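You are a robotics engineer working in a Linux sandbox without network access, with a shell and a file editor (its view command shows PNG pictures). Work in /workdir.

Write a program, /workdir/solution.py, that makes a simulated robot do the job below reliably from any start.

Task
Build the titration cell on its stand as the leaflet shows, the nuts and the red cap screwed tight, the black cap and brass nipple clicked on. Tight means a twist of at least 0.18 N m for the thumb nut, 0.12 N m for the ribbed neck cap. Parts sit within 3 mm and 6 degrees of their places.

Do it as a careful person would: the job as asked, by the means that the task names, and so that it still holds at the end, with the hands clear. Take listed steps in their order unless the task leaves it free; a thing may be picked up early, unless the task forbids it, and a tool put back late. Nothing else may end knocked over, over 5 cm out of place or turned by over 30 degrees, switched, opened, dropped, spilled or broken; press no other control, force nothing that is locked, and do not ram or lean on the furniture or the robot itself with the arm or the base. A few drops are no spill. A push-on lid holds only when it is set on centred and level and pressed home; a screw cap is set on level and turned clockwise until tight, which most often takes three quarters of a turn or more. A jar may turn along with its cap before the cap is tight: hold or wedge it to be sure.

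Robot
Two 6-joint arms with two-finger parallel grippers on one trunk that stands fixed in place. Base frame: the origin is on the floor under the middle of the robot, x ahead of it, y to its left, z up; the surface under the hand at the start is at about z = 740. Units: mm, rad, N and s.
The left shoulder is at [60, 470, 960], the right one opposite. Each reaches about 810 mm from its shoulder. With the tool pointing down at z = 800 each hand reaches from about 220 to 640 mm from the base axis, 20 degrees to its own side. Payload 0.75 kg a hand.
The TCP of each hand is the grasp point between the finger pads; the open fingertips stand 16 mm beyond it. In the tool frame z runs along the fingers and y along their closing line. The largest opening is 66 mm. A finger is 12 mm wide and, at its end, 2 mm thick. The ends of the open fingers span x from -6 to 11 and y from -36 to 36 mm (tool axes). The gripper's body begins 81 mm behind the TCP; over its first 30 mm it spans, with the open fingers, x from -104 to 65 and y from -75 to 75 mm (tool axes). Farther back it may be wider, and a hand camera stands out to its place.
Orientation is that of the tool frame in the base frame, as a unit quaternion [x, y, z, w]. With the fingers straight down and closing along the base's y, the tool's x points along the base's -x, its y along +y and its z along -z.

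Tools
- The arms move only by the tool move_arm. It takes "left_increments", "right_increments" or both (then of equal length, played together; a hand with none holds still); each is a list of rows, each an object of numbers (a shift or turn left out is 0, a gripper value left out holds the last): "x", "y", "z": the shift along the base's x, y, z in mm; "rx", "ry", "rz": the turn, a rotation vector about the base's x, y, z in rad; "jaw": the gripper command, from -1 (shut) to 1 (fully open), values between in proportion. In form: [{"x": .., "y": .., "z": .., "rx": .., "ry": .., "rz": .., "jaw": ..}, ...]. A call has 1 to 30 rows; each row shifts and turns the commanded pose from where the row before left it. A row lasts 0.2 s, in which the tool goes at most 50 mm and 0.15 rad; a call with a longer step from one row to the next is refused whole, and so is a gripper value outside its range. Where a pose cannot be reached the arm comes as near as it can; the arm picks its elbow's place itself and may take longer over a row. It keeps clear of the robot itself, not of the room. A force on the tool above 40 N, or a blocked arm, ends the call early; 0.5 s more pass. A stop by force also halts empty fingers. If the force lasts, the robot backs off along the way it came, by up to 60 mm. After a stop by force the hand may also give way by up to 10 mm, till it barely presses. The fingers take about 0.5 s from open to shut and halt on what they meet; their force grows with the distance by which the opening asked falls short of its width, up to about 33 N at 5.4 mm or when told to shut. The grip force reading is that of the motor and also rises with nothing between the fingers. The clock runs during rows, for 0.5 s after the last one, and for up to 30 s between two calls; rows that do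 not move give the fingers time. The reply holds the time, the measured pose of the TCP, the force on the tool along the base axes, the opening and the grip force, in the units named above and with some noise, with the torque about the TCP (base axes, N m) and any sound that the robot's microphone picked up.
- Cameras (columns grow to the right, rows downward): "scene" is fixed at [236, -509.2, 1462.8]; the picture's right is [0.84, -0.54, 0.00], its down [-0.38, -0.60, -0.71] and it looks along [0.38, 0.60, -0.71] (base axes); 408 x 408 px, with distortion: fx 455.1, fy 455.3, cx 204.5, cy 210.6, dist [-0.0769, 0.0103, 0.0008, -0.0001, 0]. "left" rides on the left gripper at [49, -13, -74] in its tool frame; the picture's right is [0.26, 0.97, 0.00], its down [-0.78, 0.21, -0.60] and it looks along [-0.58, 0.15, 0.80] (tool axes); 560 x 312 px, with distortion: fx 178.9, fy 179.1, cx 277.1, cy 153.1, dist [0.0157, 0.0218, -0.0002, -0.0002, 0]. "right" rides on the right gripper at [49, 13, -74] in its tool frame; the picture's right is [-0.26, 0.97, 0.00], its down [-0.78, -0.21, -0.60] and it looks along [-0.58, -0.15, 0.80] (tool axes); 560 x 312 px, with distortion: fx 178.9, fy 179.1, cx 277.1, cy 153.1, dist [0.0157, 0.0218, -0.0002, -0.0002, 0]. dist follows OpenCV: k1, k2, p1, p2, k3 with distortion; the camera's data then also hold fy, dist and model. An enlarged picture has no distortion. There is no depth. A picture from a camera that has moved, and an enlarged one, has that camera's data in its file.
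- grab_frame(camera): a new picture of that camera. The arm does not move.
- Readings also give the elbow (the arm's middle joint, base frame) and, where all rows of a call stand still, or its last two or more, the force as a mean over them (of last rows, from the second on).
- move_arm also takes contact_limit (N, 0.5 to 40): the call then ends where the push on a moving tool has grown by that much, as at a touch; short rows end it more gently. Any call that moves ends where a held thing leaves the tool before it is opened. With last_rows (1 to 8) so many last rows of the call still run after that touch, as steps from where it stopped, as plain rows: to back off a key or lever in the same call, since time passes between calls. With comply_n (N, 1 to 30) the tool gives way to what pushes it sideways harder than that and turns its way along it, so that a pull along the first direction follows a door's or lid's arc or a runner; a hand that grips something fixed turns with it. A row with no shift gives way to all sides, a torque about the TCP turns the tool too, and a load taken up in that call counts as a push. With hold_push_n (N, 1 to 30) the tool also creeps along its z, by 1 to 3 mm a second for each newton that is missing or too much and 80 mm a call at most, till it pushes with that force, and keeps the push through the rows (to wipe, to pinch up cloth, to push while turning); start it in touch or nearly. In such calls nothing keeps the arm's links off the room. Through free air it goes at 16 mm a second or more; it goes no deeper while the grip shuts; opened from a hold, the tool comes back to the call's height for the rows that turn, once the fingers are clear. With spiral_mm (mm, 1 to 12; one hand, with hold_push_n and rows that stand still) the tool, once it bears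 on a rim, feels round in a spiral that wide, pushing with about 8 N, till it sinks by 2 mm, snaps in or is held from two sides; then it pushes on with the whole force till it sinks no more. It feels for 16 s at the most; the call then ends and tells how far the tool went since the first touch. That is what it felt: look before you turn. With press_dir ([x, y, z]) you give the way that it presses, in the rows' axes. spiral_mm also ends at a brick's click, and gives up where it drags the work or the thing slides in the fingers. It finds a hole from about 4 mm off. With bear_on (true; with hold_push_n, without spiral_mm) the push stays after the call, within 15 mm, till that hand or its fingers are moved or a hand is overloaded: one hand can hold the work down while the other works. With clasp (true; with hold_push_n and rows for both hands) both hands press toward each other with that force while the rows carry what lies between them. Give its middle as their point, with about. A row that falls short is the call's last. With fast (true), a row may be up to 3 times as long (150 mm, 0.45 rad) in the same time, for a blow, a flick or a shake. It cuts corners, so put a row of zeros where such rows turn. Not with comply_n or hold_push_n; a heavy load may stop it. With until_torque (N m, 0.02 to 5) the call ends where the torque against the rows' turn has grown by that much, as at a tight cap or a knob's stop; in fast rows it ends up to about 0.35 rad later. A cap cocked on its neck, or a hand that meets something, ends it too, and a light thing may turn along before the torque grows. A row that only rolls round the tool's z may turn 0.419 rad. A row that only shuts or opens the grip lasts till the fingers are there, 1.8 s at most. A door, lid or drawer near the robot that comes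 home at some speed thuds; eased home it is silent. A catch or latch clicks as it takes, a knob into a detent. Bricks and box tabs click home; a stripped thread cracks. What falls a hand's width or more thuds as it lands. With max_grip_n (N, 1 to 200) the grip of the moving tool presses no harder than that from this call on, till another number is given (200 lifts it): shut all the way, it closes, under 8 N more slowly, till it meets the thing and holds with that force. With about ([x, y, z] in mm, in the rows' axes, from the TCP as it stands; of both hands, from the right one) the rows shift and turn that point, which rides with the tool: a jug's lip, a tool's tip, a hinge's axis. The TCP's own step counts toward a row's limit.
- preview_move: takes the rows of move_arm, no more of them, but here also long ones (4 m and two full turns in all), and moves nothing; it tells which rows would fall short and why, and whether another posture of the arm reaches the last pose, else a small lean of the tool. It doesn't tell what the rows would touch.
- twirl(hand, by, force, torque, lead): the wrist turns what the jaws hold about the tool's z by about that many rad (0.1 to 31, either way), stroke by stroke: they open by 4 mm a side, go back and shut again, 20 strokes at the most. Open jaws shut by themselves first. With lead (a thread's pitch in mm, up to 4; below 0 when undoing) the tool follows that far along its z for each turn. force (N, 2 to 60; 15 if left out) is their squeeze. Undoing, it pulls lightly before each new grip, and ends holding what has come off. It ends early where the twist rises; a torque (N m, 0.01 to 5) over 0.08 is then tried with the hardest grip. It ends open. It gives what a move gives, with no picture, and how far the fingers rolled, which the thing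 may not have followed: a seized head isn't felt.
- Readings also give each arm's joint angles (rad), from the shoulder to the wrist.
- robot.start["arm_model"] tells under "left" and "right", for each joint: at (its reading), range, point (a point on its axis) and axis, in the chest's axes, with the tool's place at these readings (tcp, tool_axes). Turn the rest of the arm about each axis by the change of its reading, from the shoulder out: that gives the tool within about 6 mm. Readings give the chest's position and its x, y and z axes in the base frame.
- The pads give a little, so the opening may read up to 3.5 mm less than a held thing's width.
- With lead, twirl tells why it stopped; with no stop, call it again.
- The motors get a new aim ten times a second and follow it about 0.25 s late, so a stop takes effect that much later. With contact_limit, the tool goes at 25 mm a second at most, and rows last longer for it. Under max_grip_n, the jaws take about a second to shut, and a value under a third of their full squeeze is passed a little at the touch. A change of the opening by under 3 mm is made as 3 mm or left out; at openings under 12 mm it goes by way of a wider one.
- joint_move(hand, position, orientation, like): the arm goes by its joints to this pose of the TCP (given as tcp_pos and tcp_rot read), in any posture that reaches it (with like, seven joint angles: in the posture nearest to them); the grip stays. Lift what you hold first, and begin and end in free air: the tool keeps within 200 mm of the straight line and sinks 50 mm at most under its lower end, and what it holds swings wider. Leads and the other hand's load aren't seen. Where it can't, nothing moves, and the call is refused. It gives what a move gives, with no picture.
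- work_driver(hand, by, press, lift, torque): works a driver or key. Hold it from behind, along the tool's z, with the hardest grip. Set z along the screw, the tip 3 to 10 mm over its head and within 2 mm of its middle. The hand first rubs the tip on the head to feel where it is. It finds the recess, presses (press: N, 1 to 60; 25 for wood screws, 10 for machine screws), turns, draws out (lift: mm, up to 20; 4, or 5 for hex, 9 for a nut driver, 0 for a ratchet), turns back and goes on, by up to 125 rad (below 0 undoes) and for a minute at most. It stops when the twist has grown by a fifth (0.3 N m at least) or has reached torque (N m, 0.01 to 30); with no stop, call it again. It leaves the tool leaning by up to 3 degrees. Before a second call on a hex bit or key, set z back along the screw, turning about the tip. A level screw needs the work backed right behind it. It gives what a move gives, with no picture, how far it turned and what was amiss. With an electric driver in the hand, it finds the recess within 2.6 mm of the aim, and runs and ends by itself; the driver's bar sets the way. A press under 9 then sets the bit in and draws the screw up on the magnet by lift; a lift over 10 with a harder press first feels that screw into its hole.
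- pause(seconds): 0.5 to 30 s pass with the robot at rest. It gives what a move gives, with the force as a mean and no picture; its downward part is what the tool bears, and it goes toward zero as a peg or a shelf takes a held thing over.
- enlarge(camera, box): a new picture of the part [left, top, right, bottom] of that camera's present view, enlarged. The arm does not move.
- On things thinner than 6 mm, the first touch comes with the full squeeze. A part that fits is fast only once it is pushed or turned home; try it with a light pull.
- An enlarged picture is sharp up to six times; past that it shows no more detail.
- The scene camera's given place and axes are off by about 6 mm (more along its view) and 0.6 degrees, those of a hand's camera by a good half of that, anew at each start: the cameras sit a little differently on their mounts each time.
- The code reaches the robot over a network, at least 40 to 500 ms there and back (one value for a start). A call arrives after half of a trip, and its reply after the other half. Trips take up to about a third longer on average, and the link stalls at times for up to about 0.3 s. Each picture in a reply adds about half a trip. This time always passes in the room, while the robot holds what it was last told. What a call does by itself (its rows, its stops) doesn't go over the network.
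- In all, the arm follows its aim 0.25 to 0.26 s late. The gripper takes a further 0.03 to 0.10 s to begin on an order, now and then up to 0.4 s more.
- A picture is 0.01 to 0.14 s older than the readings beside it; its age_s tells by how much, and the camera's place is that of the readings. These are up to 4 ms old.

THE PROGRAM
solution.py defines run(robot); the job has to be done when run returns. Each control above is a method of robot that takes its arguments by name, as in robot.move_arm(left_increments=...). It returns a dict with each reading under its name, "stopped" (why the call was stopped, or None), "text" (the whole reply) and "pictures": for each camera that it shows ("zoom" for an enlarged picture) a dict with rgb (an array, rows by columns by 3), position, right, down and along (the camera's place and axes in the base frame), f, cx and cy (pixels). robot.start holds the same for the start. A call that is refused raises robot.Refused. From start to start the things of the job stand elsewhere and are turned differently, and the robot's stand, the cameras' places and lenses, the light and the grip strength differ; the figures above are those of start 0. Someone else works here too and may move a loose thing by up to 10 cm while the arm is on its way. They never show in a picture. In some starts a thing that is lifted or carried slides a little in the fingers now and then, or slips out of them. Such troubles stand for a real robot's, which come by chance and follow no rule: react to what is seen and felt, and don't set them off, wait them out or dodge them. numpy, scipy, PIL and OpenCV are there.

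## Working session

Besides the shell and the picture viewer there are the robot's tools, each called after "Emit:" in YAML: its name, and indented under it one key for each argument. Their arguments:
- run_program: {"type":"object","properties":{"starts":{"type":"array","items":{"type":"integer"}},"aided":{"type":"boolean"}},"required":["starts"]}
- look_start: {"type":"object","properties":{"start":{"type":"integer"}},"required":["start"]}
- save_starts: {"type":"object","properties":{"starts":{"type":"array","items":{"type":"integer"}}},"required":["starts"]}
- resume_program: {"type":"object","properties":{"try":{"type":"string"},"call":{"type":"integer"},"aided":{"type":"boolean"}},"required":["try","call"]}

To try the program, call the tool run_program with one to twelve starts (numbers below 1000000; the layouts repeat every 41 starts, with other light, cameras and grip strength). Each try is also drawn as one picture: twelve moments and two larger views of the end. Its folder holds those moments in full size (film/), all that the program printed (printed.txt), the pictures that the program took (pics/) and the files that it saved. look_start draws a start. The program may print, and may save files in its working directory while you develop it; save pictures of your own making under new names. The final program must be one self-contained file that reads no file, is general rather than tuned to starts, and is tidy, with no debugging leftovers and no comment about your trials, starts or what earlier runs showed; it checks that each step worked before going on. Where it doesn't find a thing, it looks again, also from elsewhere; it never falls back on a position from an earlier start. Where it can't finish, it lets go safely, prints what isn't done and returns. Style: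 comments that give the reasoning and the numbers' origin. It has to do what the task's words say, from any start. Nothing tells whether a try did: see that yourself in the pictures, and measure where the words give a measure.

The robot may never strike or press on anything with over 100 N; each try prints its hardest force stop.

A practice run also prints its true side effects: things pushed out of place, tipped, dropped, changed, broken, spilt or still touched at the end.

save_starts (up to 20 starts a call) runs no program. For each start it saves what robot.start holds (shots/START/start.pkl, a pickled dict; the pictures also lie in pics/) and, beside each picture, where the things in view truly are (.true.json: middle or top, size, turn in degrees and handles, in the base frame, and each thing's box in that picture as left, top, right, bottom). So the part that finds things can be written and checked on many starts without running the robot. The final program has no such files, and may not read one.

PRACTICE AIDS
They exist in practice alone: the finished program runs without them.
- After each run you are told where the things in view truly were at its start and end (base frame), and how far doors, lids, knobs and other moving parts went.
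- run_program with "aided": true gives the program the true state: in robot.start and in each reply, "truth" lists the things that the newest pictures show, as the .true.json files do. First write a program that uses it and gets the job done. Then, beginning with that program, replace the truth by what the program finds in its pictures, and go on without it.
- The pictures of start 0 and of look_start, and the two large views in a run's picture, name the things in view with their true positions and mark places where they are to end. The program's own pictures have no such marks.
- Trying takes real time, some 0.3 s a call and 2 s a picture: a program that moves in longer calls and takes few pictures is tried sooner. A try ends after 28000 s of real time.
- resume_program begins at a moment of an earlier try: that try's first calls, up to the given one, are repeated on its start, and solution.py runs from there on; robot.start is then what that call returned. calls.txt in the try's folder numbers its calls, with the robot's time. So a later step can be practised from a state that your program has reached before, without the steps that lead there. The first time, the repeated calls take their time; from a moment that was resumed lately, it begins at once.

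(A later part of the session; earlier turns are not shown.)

```bash
cd /workdir; cat src/80_skills.py
```

```text
# ----------------------------------------------------------------------------
# Planning: which hand takes a part, how, and by way of which place.
# ----------------------------------------------------------------------------

def on_bench(kind, place, R, keyed=False):
    """Seats on the bench top. A round thing on its side gets two, as a hand may have it by either half."""
    at = np.r_[place[:2] - R[:2] @ kind.skin.mean(0), TABLE - (kind.skin @ R[2]).min()]
    return [Seat(None, at, 4, R @ rz(half), keyed) for half in (0, np.pi)[:1 + (lean(R) > 0.3)]]


def squared(kind, hand):
    """The same hold on a round thing, but with its y along the fingers' closing line."""
    return hand if kind.keyed else compose((np.zeros(3), rz(np.pi / 2 - bearing(hand[1][:, 1]))), hand)


def overhang(grip, R):
    """How far the fingers travel along their own line, in and out, at a ring that does
    not lie level. Moving straight up or down, the inner one would catch its upper half."""
    return 25 if grip.wall and abs(R[2, 2]) < 0.94 else 0


# A way to bring a thing to a seat; `hand` is the hand's pose in the thing's axes. Its ease is 12 at best.
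Way = collections.namedtuple("Way", "ease arm hand seat")
NO_WAY = Way(-25.0, None, None, None)


class Planner(Finder):
    TILTS = np.array([0, 10, 20, 28, 35, 41, 46, 51, 57]) * DEG
    SWINGS = np.array([0, 12, -12, 25, -25, 40, -40, 55, -55, 75, -75]) * DEG

    def ease(self, room, pose, gap, rise):
        """How good a place for the hand, and the way up from it, is: clearance up to 6 mm,
        less strain. The fingers' model is on the stout side and may just graze something."""
        postures, spare = [room.arm.solve(*raised(pose, height)) for height in (0, rise / 2, rise)], 6.0
        strain = max(map(room.arm.strain, postures))
        for q in postures:
            if strain == np.inf or (spare := room.left(q, gap, spare)) < -0.3:
                return -np.inf
        return min(spare, 8 * spare - 7) - strain

    def grasps(self, arm, thing, grip, tilt, rise):
        """Ways to take a thing at this tilt, the easiest first: their ease, and the hand."""
        room, pose = Room(self, arm, skip=[] if thing.kind.keyed else [thing], alone=True), thing.pose()
        ahead, axis, ways = bearing(thing.point(*grip.at, 0) - arm.shoulder), pose[1][:, 2], []
        turns = [(ahead + swung, tilt, 0) for swung in self.SWINGS]
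        if abs(axis[2]) < 0.94:
            # What lies or leans is taken across its axis; a ring also higher up on its rim.
            turns = itertools.product((bearing(axis), bearing(-axis)), {tilt, -tilt},
                                      (0, 0.6, -0.6) if grip.wall else (0,))
        floor = pose[0][2] + (thing.kind.skin @ pose[1][2]).min()
        for azimuth, slant, clock in turns:
            R = turn(clock * axis) @ tool(azimuth, slant)
            for place in grip.places(pose[1].T @ R):
                # The fingertips stay 1.2 mm over what the thing rests on.
                p = thing.point(*place)
                p += R[:, 2] * max(floor + 1.2 + 5 * norm(R[:2, 2]) - (p + R @ [3.5, 0, 16])[2], 0) / R[2, 2]
                ease = self.ease(room, (p, R), grip.width + 10, rise)
                ways.append((ease - 0.5 * abs(wrap(azimuth - ahead)) - abs(clock), compose(inverse(pose), (p, R))))
        return sorted(ways, key=lambda way: -way[0])

    def setting(self, arm, thing, seat, hand):
        """The ease of the best turn of a thing in its seat for a hand that holds it so, and that turn."""
        room = Room(self, arm, skip=[thing], alone=True, berth=0 if seat.base else 12)
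        pose, hand = seat.pose(), squared(thing.kind, hand)
        ahead = bearing(pose[0] - arm.shoulder) - bearing(pose[1] @ hand[1][:, 1]) + np.pi / 2
        swings = [wrap(-ahead)] if seat.keyed else self.SWINGS if seat.base else np.arange(-165, 170, 15) * DEG
        # On the bench, or if the grip has come out low, the fingertips may land first, by up to 4 mm.
        hover = 4 if thing.parent is arm or not seat.base else 0
        poses = {swung: raised(compose(seat.pose(ahead + swung), hand), hover) for swung in swings}
        return max((self.ease(room, pose, thing.kind.grip.width + seat.play, seat.entry + 25) - 0.5 * abs(swung),
                    ahead + swung) for swung, pose in poses.items())

    def plan(self, thing, seats):
        """The way that suits both the taking and the setting best."""
        kind, best = thing.kind, NO_WAY
        if thing.parent in self.arms:
            holds = [(6.0, thing.parent, inverse((thing.p, thing.R)))]
        else:
            # A wide thing, held off its middle, turns in a tilted grip more readily.
            holds = [(ease - (8 if kind.radius > 30 else 2) * tilt, arm, hand)
                     for arm, tilt in itertools.product(self.arms, self.TILTS) for ease, hand in
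                     self.grasps(arm, thing, kind.grip, tilt, 30 - kind.foot)[:None if kind.keyed else 4]]
        for (ease, arm, hand), seat in itertools.product(sorted(holds, key=lambda hold: -hold[0]), seats):
            if ease + 6 > best.ease:
                way = Way(ease + self.setting(arm, thing, seat, hand)[0], arm, hand, seat)
                best = max(best, way, key=lambda way: way.ease)
        return best

    def effort(self, p, tilt):
        """For each arm, the strain of a hand at this point."""
        return np.array([min(arm.strain(arm.solve(p, tool(bearing(p - arm.shoulder), tilt))), 100)
                         for arm in self.arms])

    def free_places(self, thing, ends, avoid=()):
        """Places on the bench with some 45 mm of room round the thing, the best first: two
        for each choice of the hands that take it from, or bring it to, the ends."""
        bodies, room = [t.body() for t in self.things if t is not thing] + list(avoid), thing.body().size + 45
        grid = np.array([[x, y, TABLE + 5] for x in range(290, 600, 20) for y in range(-280, 480, 20)])
        free = np.array([min(body.clearance(p[None], room) for body in bodies) - room for p in grid])
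        here = np.array([self.effort(p + 20 * EZ, 0) for p in grid])
        there = [np.min([self.effort(end + 30 * EZ, tilt) + 6 * tilt for tilt in self.TILTS], 0) for end in ends]
        places = []
        for hands in itertools.product((0, 1), repeat=len(ends)):
            worth = free - 0.02 * norm(grid - ends[0]) - 2 * sum(here[:, i] + e[i] for i, e in zip(hands, there))
            for handicap in (0, 10):
                places.append((worth.max() - handicap, grid[worth.argmax()]))
                worth[norm(grid - places[-1][1]) < 50] = -np.inf
        return [p for worth, p in sorted(places, key=lambda place: -place[0]) if worth > -100]

    def detour(self, thing, seats):
        """The best two ways, to a place on the bench and on from there to one of the seats."""
        kind, now, best = thing.kind, (thing.parent, thing.p, thing.R), (NO_WAY, NO_WAY)
        turns = [(rz(heading * DEG) @ rest, lean(rest) > 1) for rest in kind.rests() if lean(rest) < 2.2
                 for heading in range(0, 360, 30 if lean(rest) > 1 else 360)]
        for place in self.free_places(thing, [thing.pose()[0], seats[0].pose()[0]]):
            for R, keyed in turns:
                first = self.plan(thing, on_bench(kind, place, R, keyed))
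                if first.arm:
                    # Supposing it lay there:
                    spin = self.setting(first.arm, thing, first.seat, first.hand)[1]
                    thing.parent, (thing.p, thing.R) = None, first.seat.pose(spin)
                    best = max(best, (first, self.plan(thing, seats)), key=lambda ways: sum(w.ease for w in ways))
                    thing.parent, thing.p, thing.R = now
            if min(way.ease for way in best) > -2:
                break
        return best


# ----------------------------------------------------------------------------
# Handling: taking a part, and setting it into its seat.
# ----------------------------------------------------------------------------

class Hands(Planner):
    # How far a thing may have slid between the pads: along them, and turning about the closing line.
    SLIDE = np.array([2.5, 0.1, 3.5, 0.005, 0.03, 0.005])
    # A part that bears on a rim seems to sink by up to 3 mm, as it and the hand give way. Deeper, it is within.
    WITHIN = 3.5

    def steer(self, arm, goal, step=4.0, **options):
        """Straight to the goal. Returns by how much the hand has missed it."""
        path = arm.line(arm.pose(), goal, step)
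        if path is None:
            raise Hitch("the %s hand cannot reach its goal" % arm.side)
        arm.follow(path, **options)
        return arm.pose()[0] - goal[0]

    def sink(self, arm, goal, heights, within):
        """Steps down through these heights over the goal. A joint that turns back
        crosses its friction and misses by some mm, so a hand that is not within
        so many mm sideways rises and comes down anew."""
        for _ in range(4):
            for height in heights:
                miss = self.steer(arm, raised(goal, height), 6)
                self.log("   sink %.1f" % height, miss, arm.force)
            if norm(miss[:2]) < within:
                break
            within, heights = 1.2 * within, heights[-1] + np.array([14, 7, 3, 0])

    def reach(self, arm, goal, within):
        """Sinks onto the goal; the last 3 mm go by halves, as the joints move in jerks."""
        self.sink(arm, goal, (12, 7, 3), within)
        for share in (0.35, 0, 0, 0):
            high = arm.pose()[0][2] - goal[0][2]
            if high > 0.8:
                self.steer(arm, raised(goal, share * high))

    def rise(self, arm, height):
        self.steer(arm, raised(arm.pose(), height), 6, learn=0.3)

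    def see(self, camera, thing, *others, least=0.4):
        return self.fit(camera.shoot(thing.body().corners, 10), thing, *others, least=least)

    def expect(self, camera, thing):
        if not self.see(camera, thing):
            raise Hitch("it is not where it was")

    def grasp(self, arm, thing, grip, hand):
        """Brings the fingers down round the thing and shuts them."""
        self.park(arm.other)
        rise, run_in = min(max(thing.kind.top - grip.band[0] + 25, 40), 60), overhang(grip, thing.pose()[1])
        hand = backed(hand, run_in)
        while rise > 25 and arm.solve(*raised(compose(thing.pose(), hand), rise)) is None:
            rise -= 8
        self.go(arm, arm.solve(*raised(compose(thing.pose(), hand), rise)), jaw=grip.width + 10)
        # A light tray or rack slides a little whenever a part is taken from it.
        root = thing.supports()[-1]
        root.loosen([2, 2, 0, 0, 0, 0.02 * root.kind.keyed])
        self.expect(arm.camera, thing)
        self.steer(arm, raised(compose(thing.pose(), hand), 20), 8)
        self.expect(arm.camera, thing)
        goal = compose(thing.pose(), hand)
        self.reach(arm, goal, 2.5)
        if run_in:
            self.steer(arm, backed(goal, -run_in))
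        arm.jaw(0)
        self.log("grasped", thing.name, arm.gap, grip.width, arm.pose()[0] - goal[0], arm.force)
        if not max(grip.width - 4.5, 0.5) < arm.gap < grip.width + 3:
            arm.jaw(grip.width + 10)
            raise Hitch("the fingers missed it")
        arm.held = arm.gap

    def take(self, thing, way):
        """Lifts a thing clear of a pocket, a hole or its seat, and of low things near it."""
        arm, kind = way.arm, thing.kind
        if thing.parent is arm:
            return
        lift = 28 - kind.foot if lean(thing.pose()[1]) < 1 else 28
        if thing.parent is way.seat.base:
            lift = max(lift, way.seat.entry + 12)
        self.grasp(arm, thing, kind.grip, way.hand)
        thing.hand_to(arm, [1, 0.3, 1, 0.015, 0.03, 0.015])
        # The pads have drawn it to the middle between them, and square to them.
        local = np.r_[kind.grip.at, kind.grip.band[0] + 4]
        held, R = thing.p + thing.R @ local, swing(thing.R[:, 2], unit(thing.R[:, 2] * [1, 0, 1])) @ thing.R
        held[1] = np.sign(held[1]) * kind.grip.wall
        thing.p, thing.R = inverse(squared(kind, inverse((held - R @ local, R))))
        self.rise(arm, lift)
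        self.log("lifted", arm.gap, arm.force)

    def refit(self, arm, thing):
        """Seeks a held thing that has turned between the pads. True if it is found."""
        pads = np.array([3.5, 0, 11])
        guesses = [(arm, pads + ry(a) @ (thing.p - pads), ry(a) @ thing.R) for a in np.arange(-90, 91, 10) * DEG]
        view = arm.camera.shoot(arm.point(*pads)[None], thing.body().size + 20)
        found = self.try_out(view, thing, guesses, [3.5, 0.3, 4.5, 0.01, 0.08, 0.01])
        if not found:
            thing.put(*guesses[len(guesses) // 2], self.SLIDE)
        return found

    def hand_for(self, thing, seat, spin, height):
        """The hand's pose that has the held thing so high over its seat."""
        return compose(raised(seat.pose(spin), height), inverse((thing.p, thing.R)))

    def measure(self, arm, thing, seat, spread):
        """Fits the seat's parts and the held thing in both hands' cameras."""
        chain = seat.base.supports()
        chain[-1].loosen([0.4, 0.4, 0, 0, 0, 0.004])
        thing.loosen(spread)
        around = np.array([thing.point(0, 0, thing.kind.foot - 8), thing.point(0, 0, min(thing.kind.top, 20))])
        seat_seen = thing_seen = False
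        for camera in (arm.other.camera, arm.camera):
            view = camera.shoot(around, thing.kind.radius + 20)
            placed = self.fit(view, *chain, judged=len(chain))
            seat_seen |= placed
            # Without the seat, an error of the other arm would be laid on the thing.
            thing_seen |= (placed or camera is arm.camera) and self.fit(view, thing)
        if not (seat_seen and thing_seen):
            raise Hitch("it has slid in the fingers" if seat_seen else "its seat is not where it was")

    def line_up(self, arm, thing, seat):
        """Holds the thing just over its seat, measured from two sides. Returns its turn."""
        spin = self.setting(arm, thing, seat, inverse((thing.p, thing.R)))[1]
        self.park(arm.other)
        self.go(arm, arm.solve(*self.hand_for(thing, seat, spin, seat.entry + 16)))
        mouth = seat.pose()[0] + (seat.entry + thing.kind.foot + 8) * EZ
        seated = arm.bodies(arm.solve(*self.hand_for(thing, seat, spin, 0)))
        self.vantage(arm.other, mouth, [thing.body(), seat.base.body()], thing.kind.radius + 22,
                     [mouth - arm.camera.pose()[0]], seated)
        self.measure(arm, thing, seat, self.SLIDE)
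        return spin

    def lower(self, arm, thing, seat, spin, aside, press):
        """Feels its way down. Returns how high over its seat the thing stays."""
        def goal(height):
            p, R = self.hand_for(thing, seat, spin, height)
            return p + aside, R

        self.sink(arm, goal(seat.entry), (10, 6.5, 3.5), 2.0)
        free, height = arm.force[2], seat.entry + 3.5
        above = thing.pose()[0][2] - seat.pose()[0][2]
        while True:
            careful = above > seat.entry - 6 or above < 7
            height = min(height, above) - 2.0 if careful else max(above - 16, 4)
            self.steer(arm, goal(height), learn=0)
            above = thing.pose()[0][2] - seat.pose()[0][2]
            self.log("   lower %.1f %.1f" % (height, above), arm.pose()[0] - goal(height)[0], arm.force)
            limit = 4.0 if above > seat.entry - self.WITHIN else press
            if arm.force[2] - free > limit or height < above - 2 - limit or above < -4:
                return above

    def insert(self, arm, thing, seat, spin, press):
        """Lowers the thing into its seat; where it lands on the rim, it rises, is
        measured anew and is tried a little to another side."""
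        for attempt in range(14):
            # The tries go round by the golden angle, so that none is like an earlier one. Every
            # other one starts nearer to the hand, as a tilted hand yields outward when it touches.
            aside = 0.7 * (attempt > 1) * rz(2.4 * attempt)[:, 0] - attempt % 2 * arm.pose()[1][:, 2] * [2, 2, 0]
            above = self.lower(arm, thing, seat, spin, aside, press)
            if above < seat.entry - self.WITHIN:
                return above
            self.steer(arm, self.hand_for(thing, seat, spin, seat.entry + 13), learn=0.3)
            self.measure(arm, thing, seat, [0.5, 0.1, 1, 0.02, 0.03, 0.005])
        raise Hitch("it does not go into its place")

    def release(self, arm, thing, seat, spin, above=0.0):
        arm.jaw(thing.kind.grip.width + seat.play)
        thing.put(seat.base, seat.at + above * EZ, rz(spin) @ seat.R, [0.5, 0.5, 0.5, 0.01, 0.01, 0.01])
        if run_out := overhang(thing.kind.grip, seat.R):
            self.steer(arm, backed(arm.pose(), run_out))
        self.rise(arm, min(thing.kind.top - thing.kind.grip.band[0] + 20, 40))

    def shift(self, thing, way):
        """Brings a thing to a seat on the bench."""
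        arm, seat = way.arm, way.seat
        self.take(thing, way)
        spin = self.setting(arm, thing, seat, inverse((thing.p, thing.R)))[1]
        self.go(arm, arm.solve(*self.hand_for(thing, seat, spin, 25)))
        thing.loosen(self.SLIDE)
        self.see(arm.camera, thing)
        self.lower(arm, thing, seat, spin, np.zeros(3), 3.0)
        arm.relax()
        self.release(arm, thing, seat, spin)
        thing.put(None, thing.p, thing.R, lying_spread(thing.kind, thing.R))
        self.expect(arm.camera, thing)

    def put_down(self, thing, avoid=()):
        """Brings a thing to a free place on the bench. Where the hand cannot turn it
        to any side that it rests on, it is let go leaning on its foot."""
        places = self.free_places(thing, [thing.pose()[0]], avoid)
        for R in thing.kind.rests() + [ry(angle) for angle in (1.2, 0.8, 0.4, 0)]:
            way = self.plan(thing, [seat for place in places for seat in on_bench(thing.kind, place, R)])
            if way.arm:
                return self.shift(thing, way)
        raise Trouble("no hand can set the %s down" % thing.name)

    def fetch(self, thing, seats):
        """Takes a thing so that it can be set into one of the seats, if need be
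        after setting it down elsewhere or on another side. Returns the way."""
        for _ in range(8):
            way = self.plan(thing, seats)
            first, second = self.detour(thing, seats) if way.ease < -5 else (NO_WAY, NO_WAY)
            self.log("plan", thing.name, *[(round(w.ease), w.arm.side, round(lean(-w.hand[1]) / DEG)) for w in (way, first, second) if w.arm])
            if way.arm and min(first.ease, second.ease) < way.ease + 3:
                # Once it is in the hand, the plan is made anew for the hold as it has come out.
                if thing.parent is way.arm:
                    return way
                self.take(thing, way)
            elif first.arm:
                self.shift(thing, first)
            else:
                break
        raise Trouble("no hand can bring the %s to its place" % thing.name)

    def seated(self, thing, seat, cameras=(), within=1.5):
        """True if a thing sits level in its seat, no more than so many mm too high,
        as the cameras measure it or, with none given, as it was last seen."""
        if thing.parent is not seat.base:
            return False
        if cameras:
            thing.loosen([1, 1, 2, 0.04, 0.04, 0])
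            # Seen along its axis, a cocked part looks as if it were seated; so all have to agree.
            if not all(self.see(camera, thing, *seat.base.supports()[:2], least=0.48) for camera in cameras):
                raise Hitch("it is not in its place")
        off = thing.p - seat.at
        self.log("SEATED", thing.name, off, lean(thing.R) / DEG)
        if off[2] < -1 - within:
            raise Hitch("its seat is bare")      # what was taken for it is the rim that should bear it
        if norm(off[:2]) > 2.5 or off[2] > within or lean(thing.R) > 5 * DEG:
            return False
        # It bears on its seat, unless a thread or a catch holds it up.
        thing.put(seat.base, thing.p - (within <= 1.5) * off[2] * EZ,
                  rz(bearing(thing.R[:, 0])), [0.3, 0.3, 0.15, 0.001, 0.001, 0.005 * thing.kind.keyed])
        return True

    def place(self, thing, seat, within=1.5, press=5.0):
        """Sets a thing into its seat, unless it is there. True if it then sits well."""
        if self.seated(thing, seat, (), within):
            return True
        arm = self.fetch(thing, [seat]).arm
        spin = self.line_up(arm, thing, seat)
        self.save(thing.name + " over")
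        above = self.insert(arm, thing, seat, spin, press)
        self.release(arm, thing, seat, spin, np.clip(above, 0, within) if within > 1.5 else 0)
        return self.seated(thing, seat, [arm.other.camera, arm.camera], within)
```

```bash
cd /workdir; cat src/90_job.py
```

```text
# ----------------------------------------------------------------------------
# The job.
# ----------------------------------------------------------------------------

class Job(Fitter):
    def __init__(self, robot):
        super().__init__(robot)
        self.to_do, self.flaws = [*POCKETS, *LOOSE, *HOLES], []

    # --- when something is amiss ---

    def confirm(self, thing):
        """Looks at the stand, the tray or the rack from above. If it is not where it was,
        its outline is sought as far as it may have been moved, which is 10 cm."""
        p, R = thing.p, thing.R
        family, middle = [t for t in self.family(thing) if t in self.things], thing.point(0, 0, thing.kind.top / 2)
        thing.loosen([3, 3, 0, 0, 0, 0.03])
        for view in self.overlook(middle, thing.kind.radius + 15, tilt=0.45, distance=300):
            if self.fit(view, *family):
                return
        guesses = [(None, p, rz(angle) @ R) for angle in np.arange(-0.75, 0.8, 0.15)]
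        for swung in (0, 0.6, -0.6):
            for view in self.overlook(middle, thing.kind.radius + 110, None, swung, 0.3, distance=360):
                if self.try_out(view, thing, guesses, [35, 35, 0.05, 0, 0, 0.05]):
                    return
        thing.put(None, p, R, lying_spread(thing.kind, R))
        self.find(thing)

    def stuck_in(self, thing, slot):
        """Looks whether a thing sits in a seat or a pocket, perhaps high, or cocked in
        its mouth. What one view suggests, the next has to bear out."""
        leans = [np.eye(3)] + [turn(size * rz(k * np.pi / 3)[0]) for size in (0.25, 0.5) for k in range(6)]
        base, at, entry, foot, last = slot.base, slot.at, slot.entry, thing.kind.foot * EZ, thing.pose()
        turned = rz(bearing(base.pose()[1].T @ last[1][:, 0]))
        guesses = ([(base, at + (entry - 4) * EZ + foot - W @ foot, W @ turned) for W in leans]
                   + [(base, at + height * EZ, turned) for height in np.arange(0, entry - 4, 6)])
        middle = base.point(*at + (thing.kind.top + entry) / 2 * EZ)
        size, found = thing.body().size, False
        for swung, tilt in ((0, 0.8), (0.7, 0.5), (-0.7, 0.5), (0.3, 0.2)):
            for view in self.overlook(middle, size + 12, None, swung, tilt, distance=190 + size):
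                if found and self.fit(view, thing, least=0.48):
                    return True
                found = self.try_out(view, thing, guesses, [1.5, 1.5, 3, 0.07, 0.07, 0])
        thing.put(None, *last, np.zeros(6))
        return False

    def recover(self, thing, seat):
        """Finds out how things stand after a hitch: whether the stand is still in its
        place, how the thing is held, or else where it has got to."""
        stand, holder = self.named["stand"], next((arm for arm in self.arms if thing.parent is arm and arm.held), None)
        for arm in self.arms:
            if arm is not holder:
                arm.let_go()
        if holder or thing is stand:
            self.confirm(stand)
            if holder and not self.refit(holder, thing):
                self.put_down(thing)
            return
        # What was let go near its pocket or its seat has most likely dropped into that.
        last, rest = thing.pose(), [t for t in self.things if t is not thing]
        slots = [slot for slot in (thing.home, seat) if slot and norm((slot.pose()[0] - last[0])[:2]) < 40]
        if thing.parent in self.arms:
            self.things = rest
            thing.put(None, *last, np.zeros(6))
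        self.confirm(stand)
        self.things = rest
        self.save("lost")
        for slot in slots:
            if slot is thing.home:
                self.confirm(slot.base)
            if thing.kind is STIR_BAR and slot is seat:
                # The cup's mouth is 62 mm wide, and its wall hides much of what lies in it.
                thing.put(seat.base, seat.at - seat.R[:, 2] * STIR_BAR.top / 2, seat.R, np.zeros(6))
            elif not self.stuck_in(thing, slot):
                continue
            self.things.append(thing)
            return
        self.find(thing, fallen=True)

    def persist(self, thing, seat, step):
        """Does a step until it tells that it has worked."""
        hitch = None
        for _ in range(8):
            try:
                if hitch:
                    self.recover(thing, seat)
                hitch = None
                if step():
                    return
                self.log("AGAIN", thing.name)
            except Hitch as new:
                self.log("LOST", thing.name, new)
                hitch = new
        raise Trouble("the %s does not come right: %s" % (thing.name, hitch or "it is not as it should be"))

    # --- the stand's place ---

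    def workplace(self, stand):
        """Screwing needs an upright hand, which cannot reach the middle of the bench.
        Returns the nearest place for the stand where it can, and what lies in the way."""
        home, R = stand.pose()
        screws = [R @ (*at, 190) for at in (*POSTS, NECK)]
        foot = STAND.skin[STAND.skin[:, 2] < 12][::2] @ R.T
        others = [(t, t.body()) for t in self.things if t.parent is None and t is not stand]

        places = []
        for x, y in itertools.product(range(360, 540, 10), range(0, 170, 10)):
            p = np.array([x, y, TABLE])
            cost = (sum(self.effort(p + at, 0).min() for at in screws)
                    + self.effort(p + 150 * EZ, 0.1).min()       # one hand reaches into the cup,
                    + self.effort(p + 200 * EZ, 0.6).max())      # and both reach the top of the cell
            places.append((cost + 0.02 * norm(p - home), p))
        best = 100, None, None
        for cost, p in sorted(places, key=lambda place: place[0]):
            if cost < best[0]:
                swept = np.vstack([foot + at for at in np.linspace(home, p, 2 + int(norm(p - home) / 20))[1:]])
                near = [t for t, body in others if body.clearance(swept, 20) < 20]
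                cost += sum(4 if t.name in LOOSE else np.inf for t in near)
                best = min(best, (cost, p, near), key=lambda place: place[0])
        self.log("workplace", best[0], home, best[1], [t.name for t in best[2] or ()])
        if best[1] is None:
            raise Trouble("there is no place for the stand within reach")
        return best[1:]

    def drag(self, stand, place):
        """Slides the stand by the wall of its ring, which is low enough not to tip it."""
        ways = []
        for arm, tilt in itertools.product(self.arms, self.TILTS):
            room = Room(self, arm, self.things, alone=True)
            for ease, hand in self.grasps(arm, stand, STAND.grip, tilt, 50):
                there = self.ease(room, compose((place, stand.R), hand), 10, 50)
                ways.append(Way(min(ease, there) - 2 * tilt, arm, hand, None))
        _, arm, hand, _ = max(ways, key=lambda way: way.ease)
        self.grasp(arm, stand, STAND.grip, hand)
        (goal, R), force = compose((place, stand.R), hand), 9
        # The stand's friction is 14 N or more, and a pull that is too strong would carry it too
        # far. So it goes in legs of 35 mm, and the pull grows whenever a leg falls short.
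        while force < 30 and (short := (goal - arm.pose()[0]) * [1, 1, 0]) @ unit(place - stand.p) > 4:
            leg, way = min(norm(short), 35), unit(short)
            self.log("   drag", force, short, arm.force)
            lag = -self.steer(arm, (goal - short + leg * way, R), 6, learn=0, push=force * way) @ way
            if force > 17 and lag > leg - 1.5:
                break      # the arm is at its limit, and needs a new hold
            force += 3 * (lag > 4)
        arm.relax()
        arm.jaw(STAND.grip.width + 10)
        stand.put(None, np.r_[(arm.pose()[0] - stand.R @ hand[0])[:2], TABLE], stand.R, [4, 4, 0.05, 0, 0, 0.1])
        self.rise(arm, 50)
        self.confirm(stand)
        self.log("dragged", stand.p - place, bearing(stand.R[:, 0]) / DEG)

    def pull_near(self, stand):
        place, in_the_way = self.workplace(stand)
        track = [Body(STAND.solids, p, stand.R) for p in np.linspace(stand.p, place, 4)]
        for thing in in_the_way:
            self.persist(thing, None, lambda: self.put_down(thing, track) or True)
        if norm(stand.p - place) > 12:
            self.drag(stand, place)
        return norm(stand.p - place) <= 12

    # --- the steps ---

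    def drop_in(self, bar, seat, along):
        """Lets the bar go 36 mm over the bottom, which is as deep in the cup as the fingers can open."""
        cup, drop = seat.base, 36
        turns = [rz(along - bearing(cup.pose()[1][:, 0]) + end) @ ry(side * np.pi / 2)
                 for end in (0, np.pi) for side in (1, -1)]
        way = self.fetch(bar, [Seat(cup, seat.at + drop * EZ - R[:, 2] * bar.kind.top / 2, seat.entry + 4 - drop, R,
                                    keyed=True, play=4) for R in turns])
        arm, over, hold = way.arm, way.seat, (bar.p, bar.R)
        spin = self.line_up(arm, bar, over)
        # The fingers hide most of the bar, so its hold is better known from the taking.
        bar.put(arm, *hold, self.SLIDE)
        self.sink(arm, self.hand_for(bar, over, spin, 0), (over.entry, 20, 10, 4, 0), 1.0)
        self.log("bar at", cup.body().local(bar.point(0, 0, 12.5)), arm.force)
        arm.jaw(bar.kind.grip.width + over.play)
        bar.put(cup, over.at - drop * EZ, over.R, np.zeros(6))
        self.rise(arm, over.entry + 10)

    def lay_in(self, bar, seat):
        """The stir bar is to lie in the middle of the cup, along the line of the posts. No finger
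        reaches the bottom, so a bar that has bounced astray stays so, and the rest is built."""
        cup, stand = seat.base, self.named["stand"]
        if bar.parent is not cup:
            self.drop_in(bar, seat, bearing(stand.R[:, 0]))
        bar.loosen([5, 5, 0.05, 0, 0, 0.2])
        seen = any(self.fit(view, bar, cup) for swung in (0, 0.6, -0.6)
                   for view in self.overlook(cup.point(0, 0, 20), 30, None, swung, distance=230))
        off, axis = bar.point(0, 0, bar.kind.top / 2) - seat.pose()[0], bar.pose()[1][:, 2]
        self.log("SEATED bar", seen, off @ stand.R, np.arcsin(axis @ stand.R[:, 1]) / DEG)
        if not seen or norm(off) > 3 or abs(axis @ stand.R[:, 1]) > np.sin(6 * DEG):
            self.flaws.append("the stir bar is not seen within 3 mm and 6 degrees of its place in the cup")
        return True

    def steps(self):
        """The leaflet's steps 2 to 11: what to do with which part, its seat, and more.
        The entries are the lengths by which two parts overlap."""
        t = self.named
        stand, cup, head = t["stand"], t["cup"], t["head"]
        for ordinal, at in zip(("first", "second"), POSTS):
            yield self.place, ordinal + " spacer", Seat(stand, (*at, 40), 107)
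        yield self.place, "cup", Seat(stand, (0, 0, 40), 12)
        # The bar goes in before the gasket narrows the cup's mouth.
        yield self.lay_in, "stir bar", Seat(cup, (0, 0, 7.5), 68, ry(np.pi / 2))
        # A fingertip may land on the cup's rim as early as the gasket's skirt (6 deep) would. The
        # skirt has 2 mm of play, so any landing counts as within, and the look afterwards decides.
        yield self.place, "gasket", Seat(cup, (0, 0, 75), 6 + 1 + self.WITHIN)
        yield self.place, "head", Seat(stand, (0, 0, 119.6), 27.4, keyed=True)
        # The torques leave 0.1 N m for the reading's noise and the wrist's own friction.
        for ordinal, at in zip(("first", "second"), POSTS):
            yield self.screw_on, ordinal + " nut", Seat(stand, (*at, 133.6), 13.4), 0.3
        yield self.place, "septum", Seat(head, (*NECK, 28), -SEPTUM.foot)
        yield self.screw_on, "red cap", Seat(head, (*NECK, 17), 16), 0.22
        # The red cap bars the right hand from the yellow port, which therefore gets
        # the sleeve that is nearest to the left hand.
        sleeves = {"yellow": "first sleeve", "blue": "second sleeve", "green": "third sleeve"}
        for colour, name in sleeves.items():
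            yield self.place, name, Seat(head, (*PORTS[colour], 14), -SLEEVE.foot)
        # The far ports come first, so that the hand need not reach over tall parts.
        for name, colour in (("generator", "blue"), ("indicator", "yellow"), ("gas inlet", "green")):
            yield self.place, name, Seat(t[sleeves[colour]], (0, 0, SLEEVE.top), -t[name].kind.foot)
        yield self.click_on, "nipple", Seat(t["gas inlet"], (0, 0, 19.8), 8), Grip((12.9, 24.8), 5.8)
        yield self.click_on, "black cap", Seat(t["indicator"], (0, 0, 23.75), 8), Grip((17, 21), 6)
        yield self.place, "bead tube", Seat(t["generator"], (0, 0, GENERATOR.top), -BEAD_TUBE.foot)
        yield self.place, "stopper", Seat(t["bead tube"], (0, 0, BEAD_TUBE.top), -STOPPER.foot)

    def fit_part(self, do, name, seat, *more):
        thing = self.named[name]
        self.left.snapped = self.right.snapped = False
        self.persist(thing, seat, lambda: do(thing, seat, *more))
        self.to_do.remove(name)

    def work(self):
        self.survey()
        stand = self.named["stand"]
        self.persist(stand, None, lambda: self.pull_near(stand))
        for step in self.steps():
            self.fit_part(*step)

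    def withdraw(self):
        """Sets down what a hand still holds, and takes both hands clear."""
        for thing in self.things:
            if thing.parent in self.arms and thing.parent.held:
                with contextlib.suppress(Trouble):
                    self.put_down(thing)
        for arm in self.arms:
            with contextlib.suppress(Trouble):
                arm.let_go()
                self.park(arm)


def run(robot):
    job = Job(robot)
    try:
        job.work()
    except Exception as trouble:      # whatever the cause, the hands have to let go and come clear
        job.flaws.append("%s; not fitted: %s" % (trouble, ", ".join(job.to_do)))
    job.withdraw()
    print("Not done: %s." % "; ".join(job.flaws) if job.flaws else "The titration cell is built.")
```

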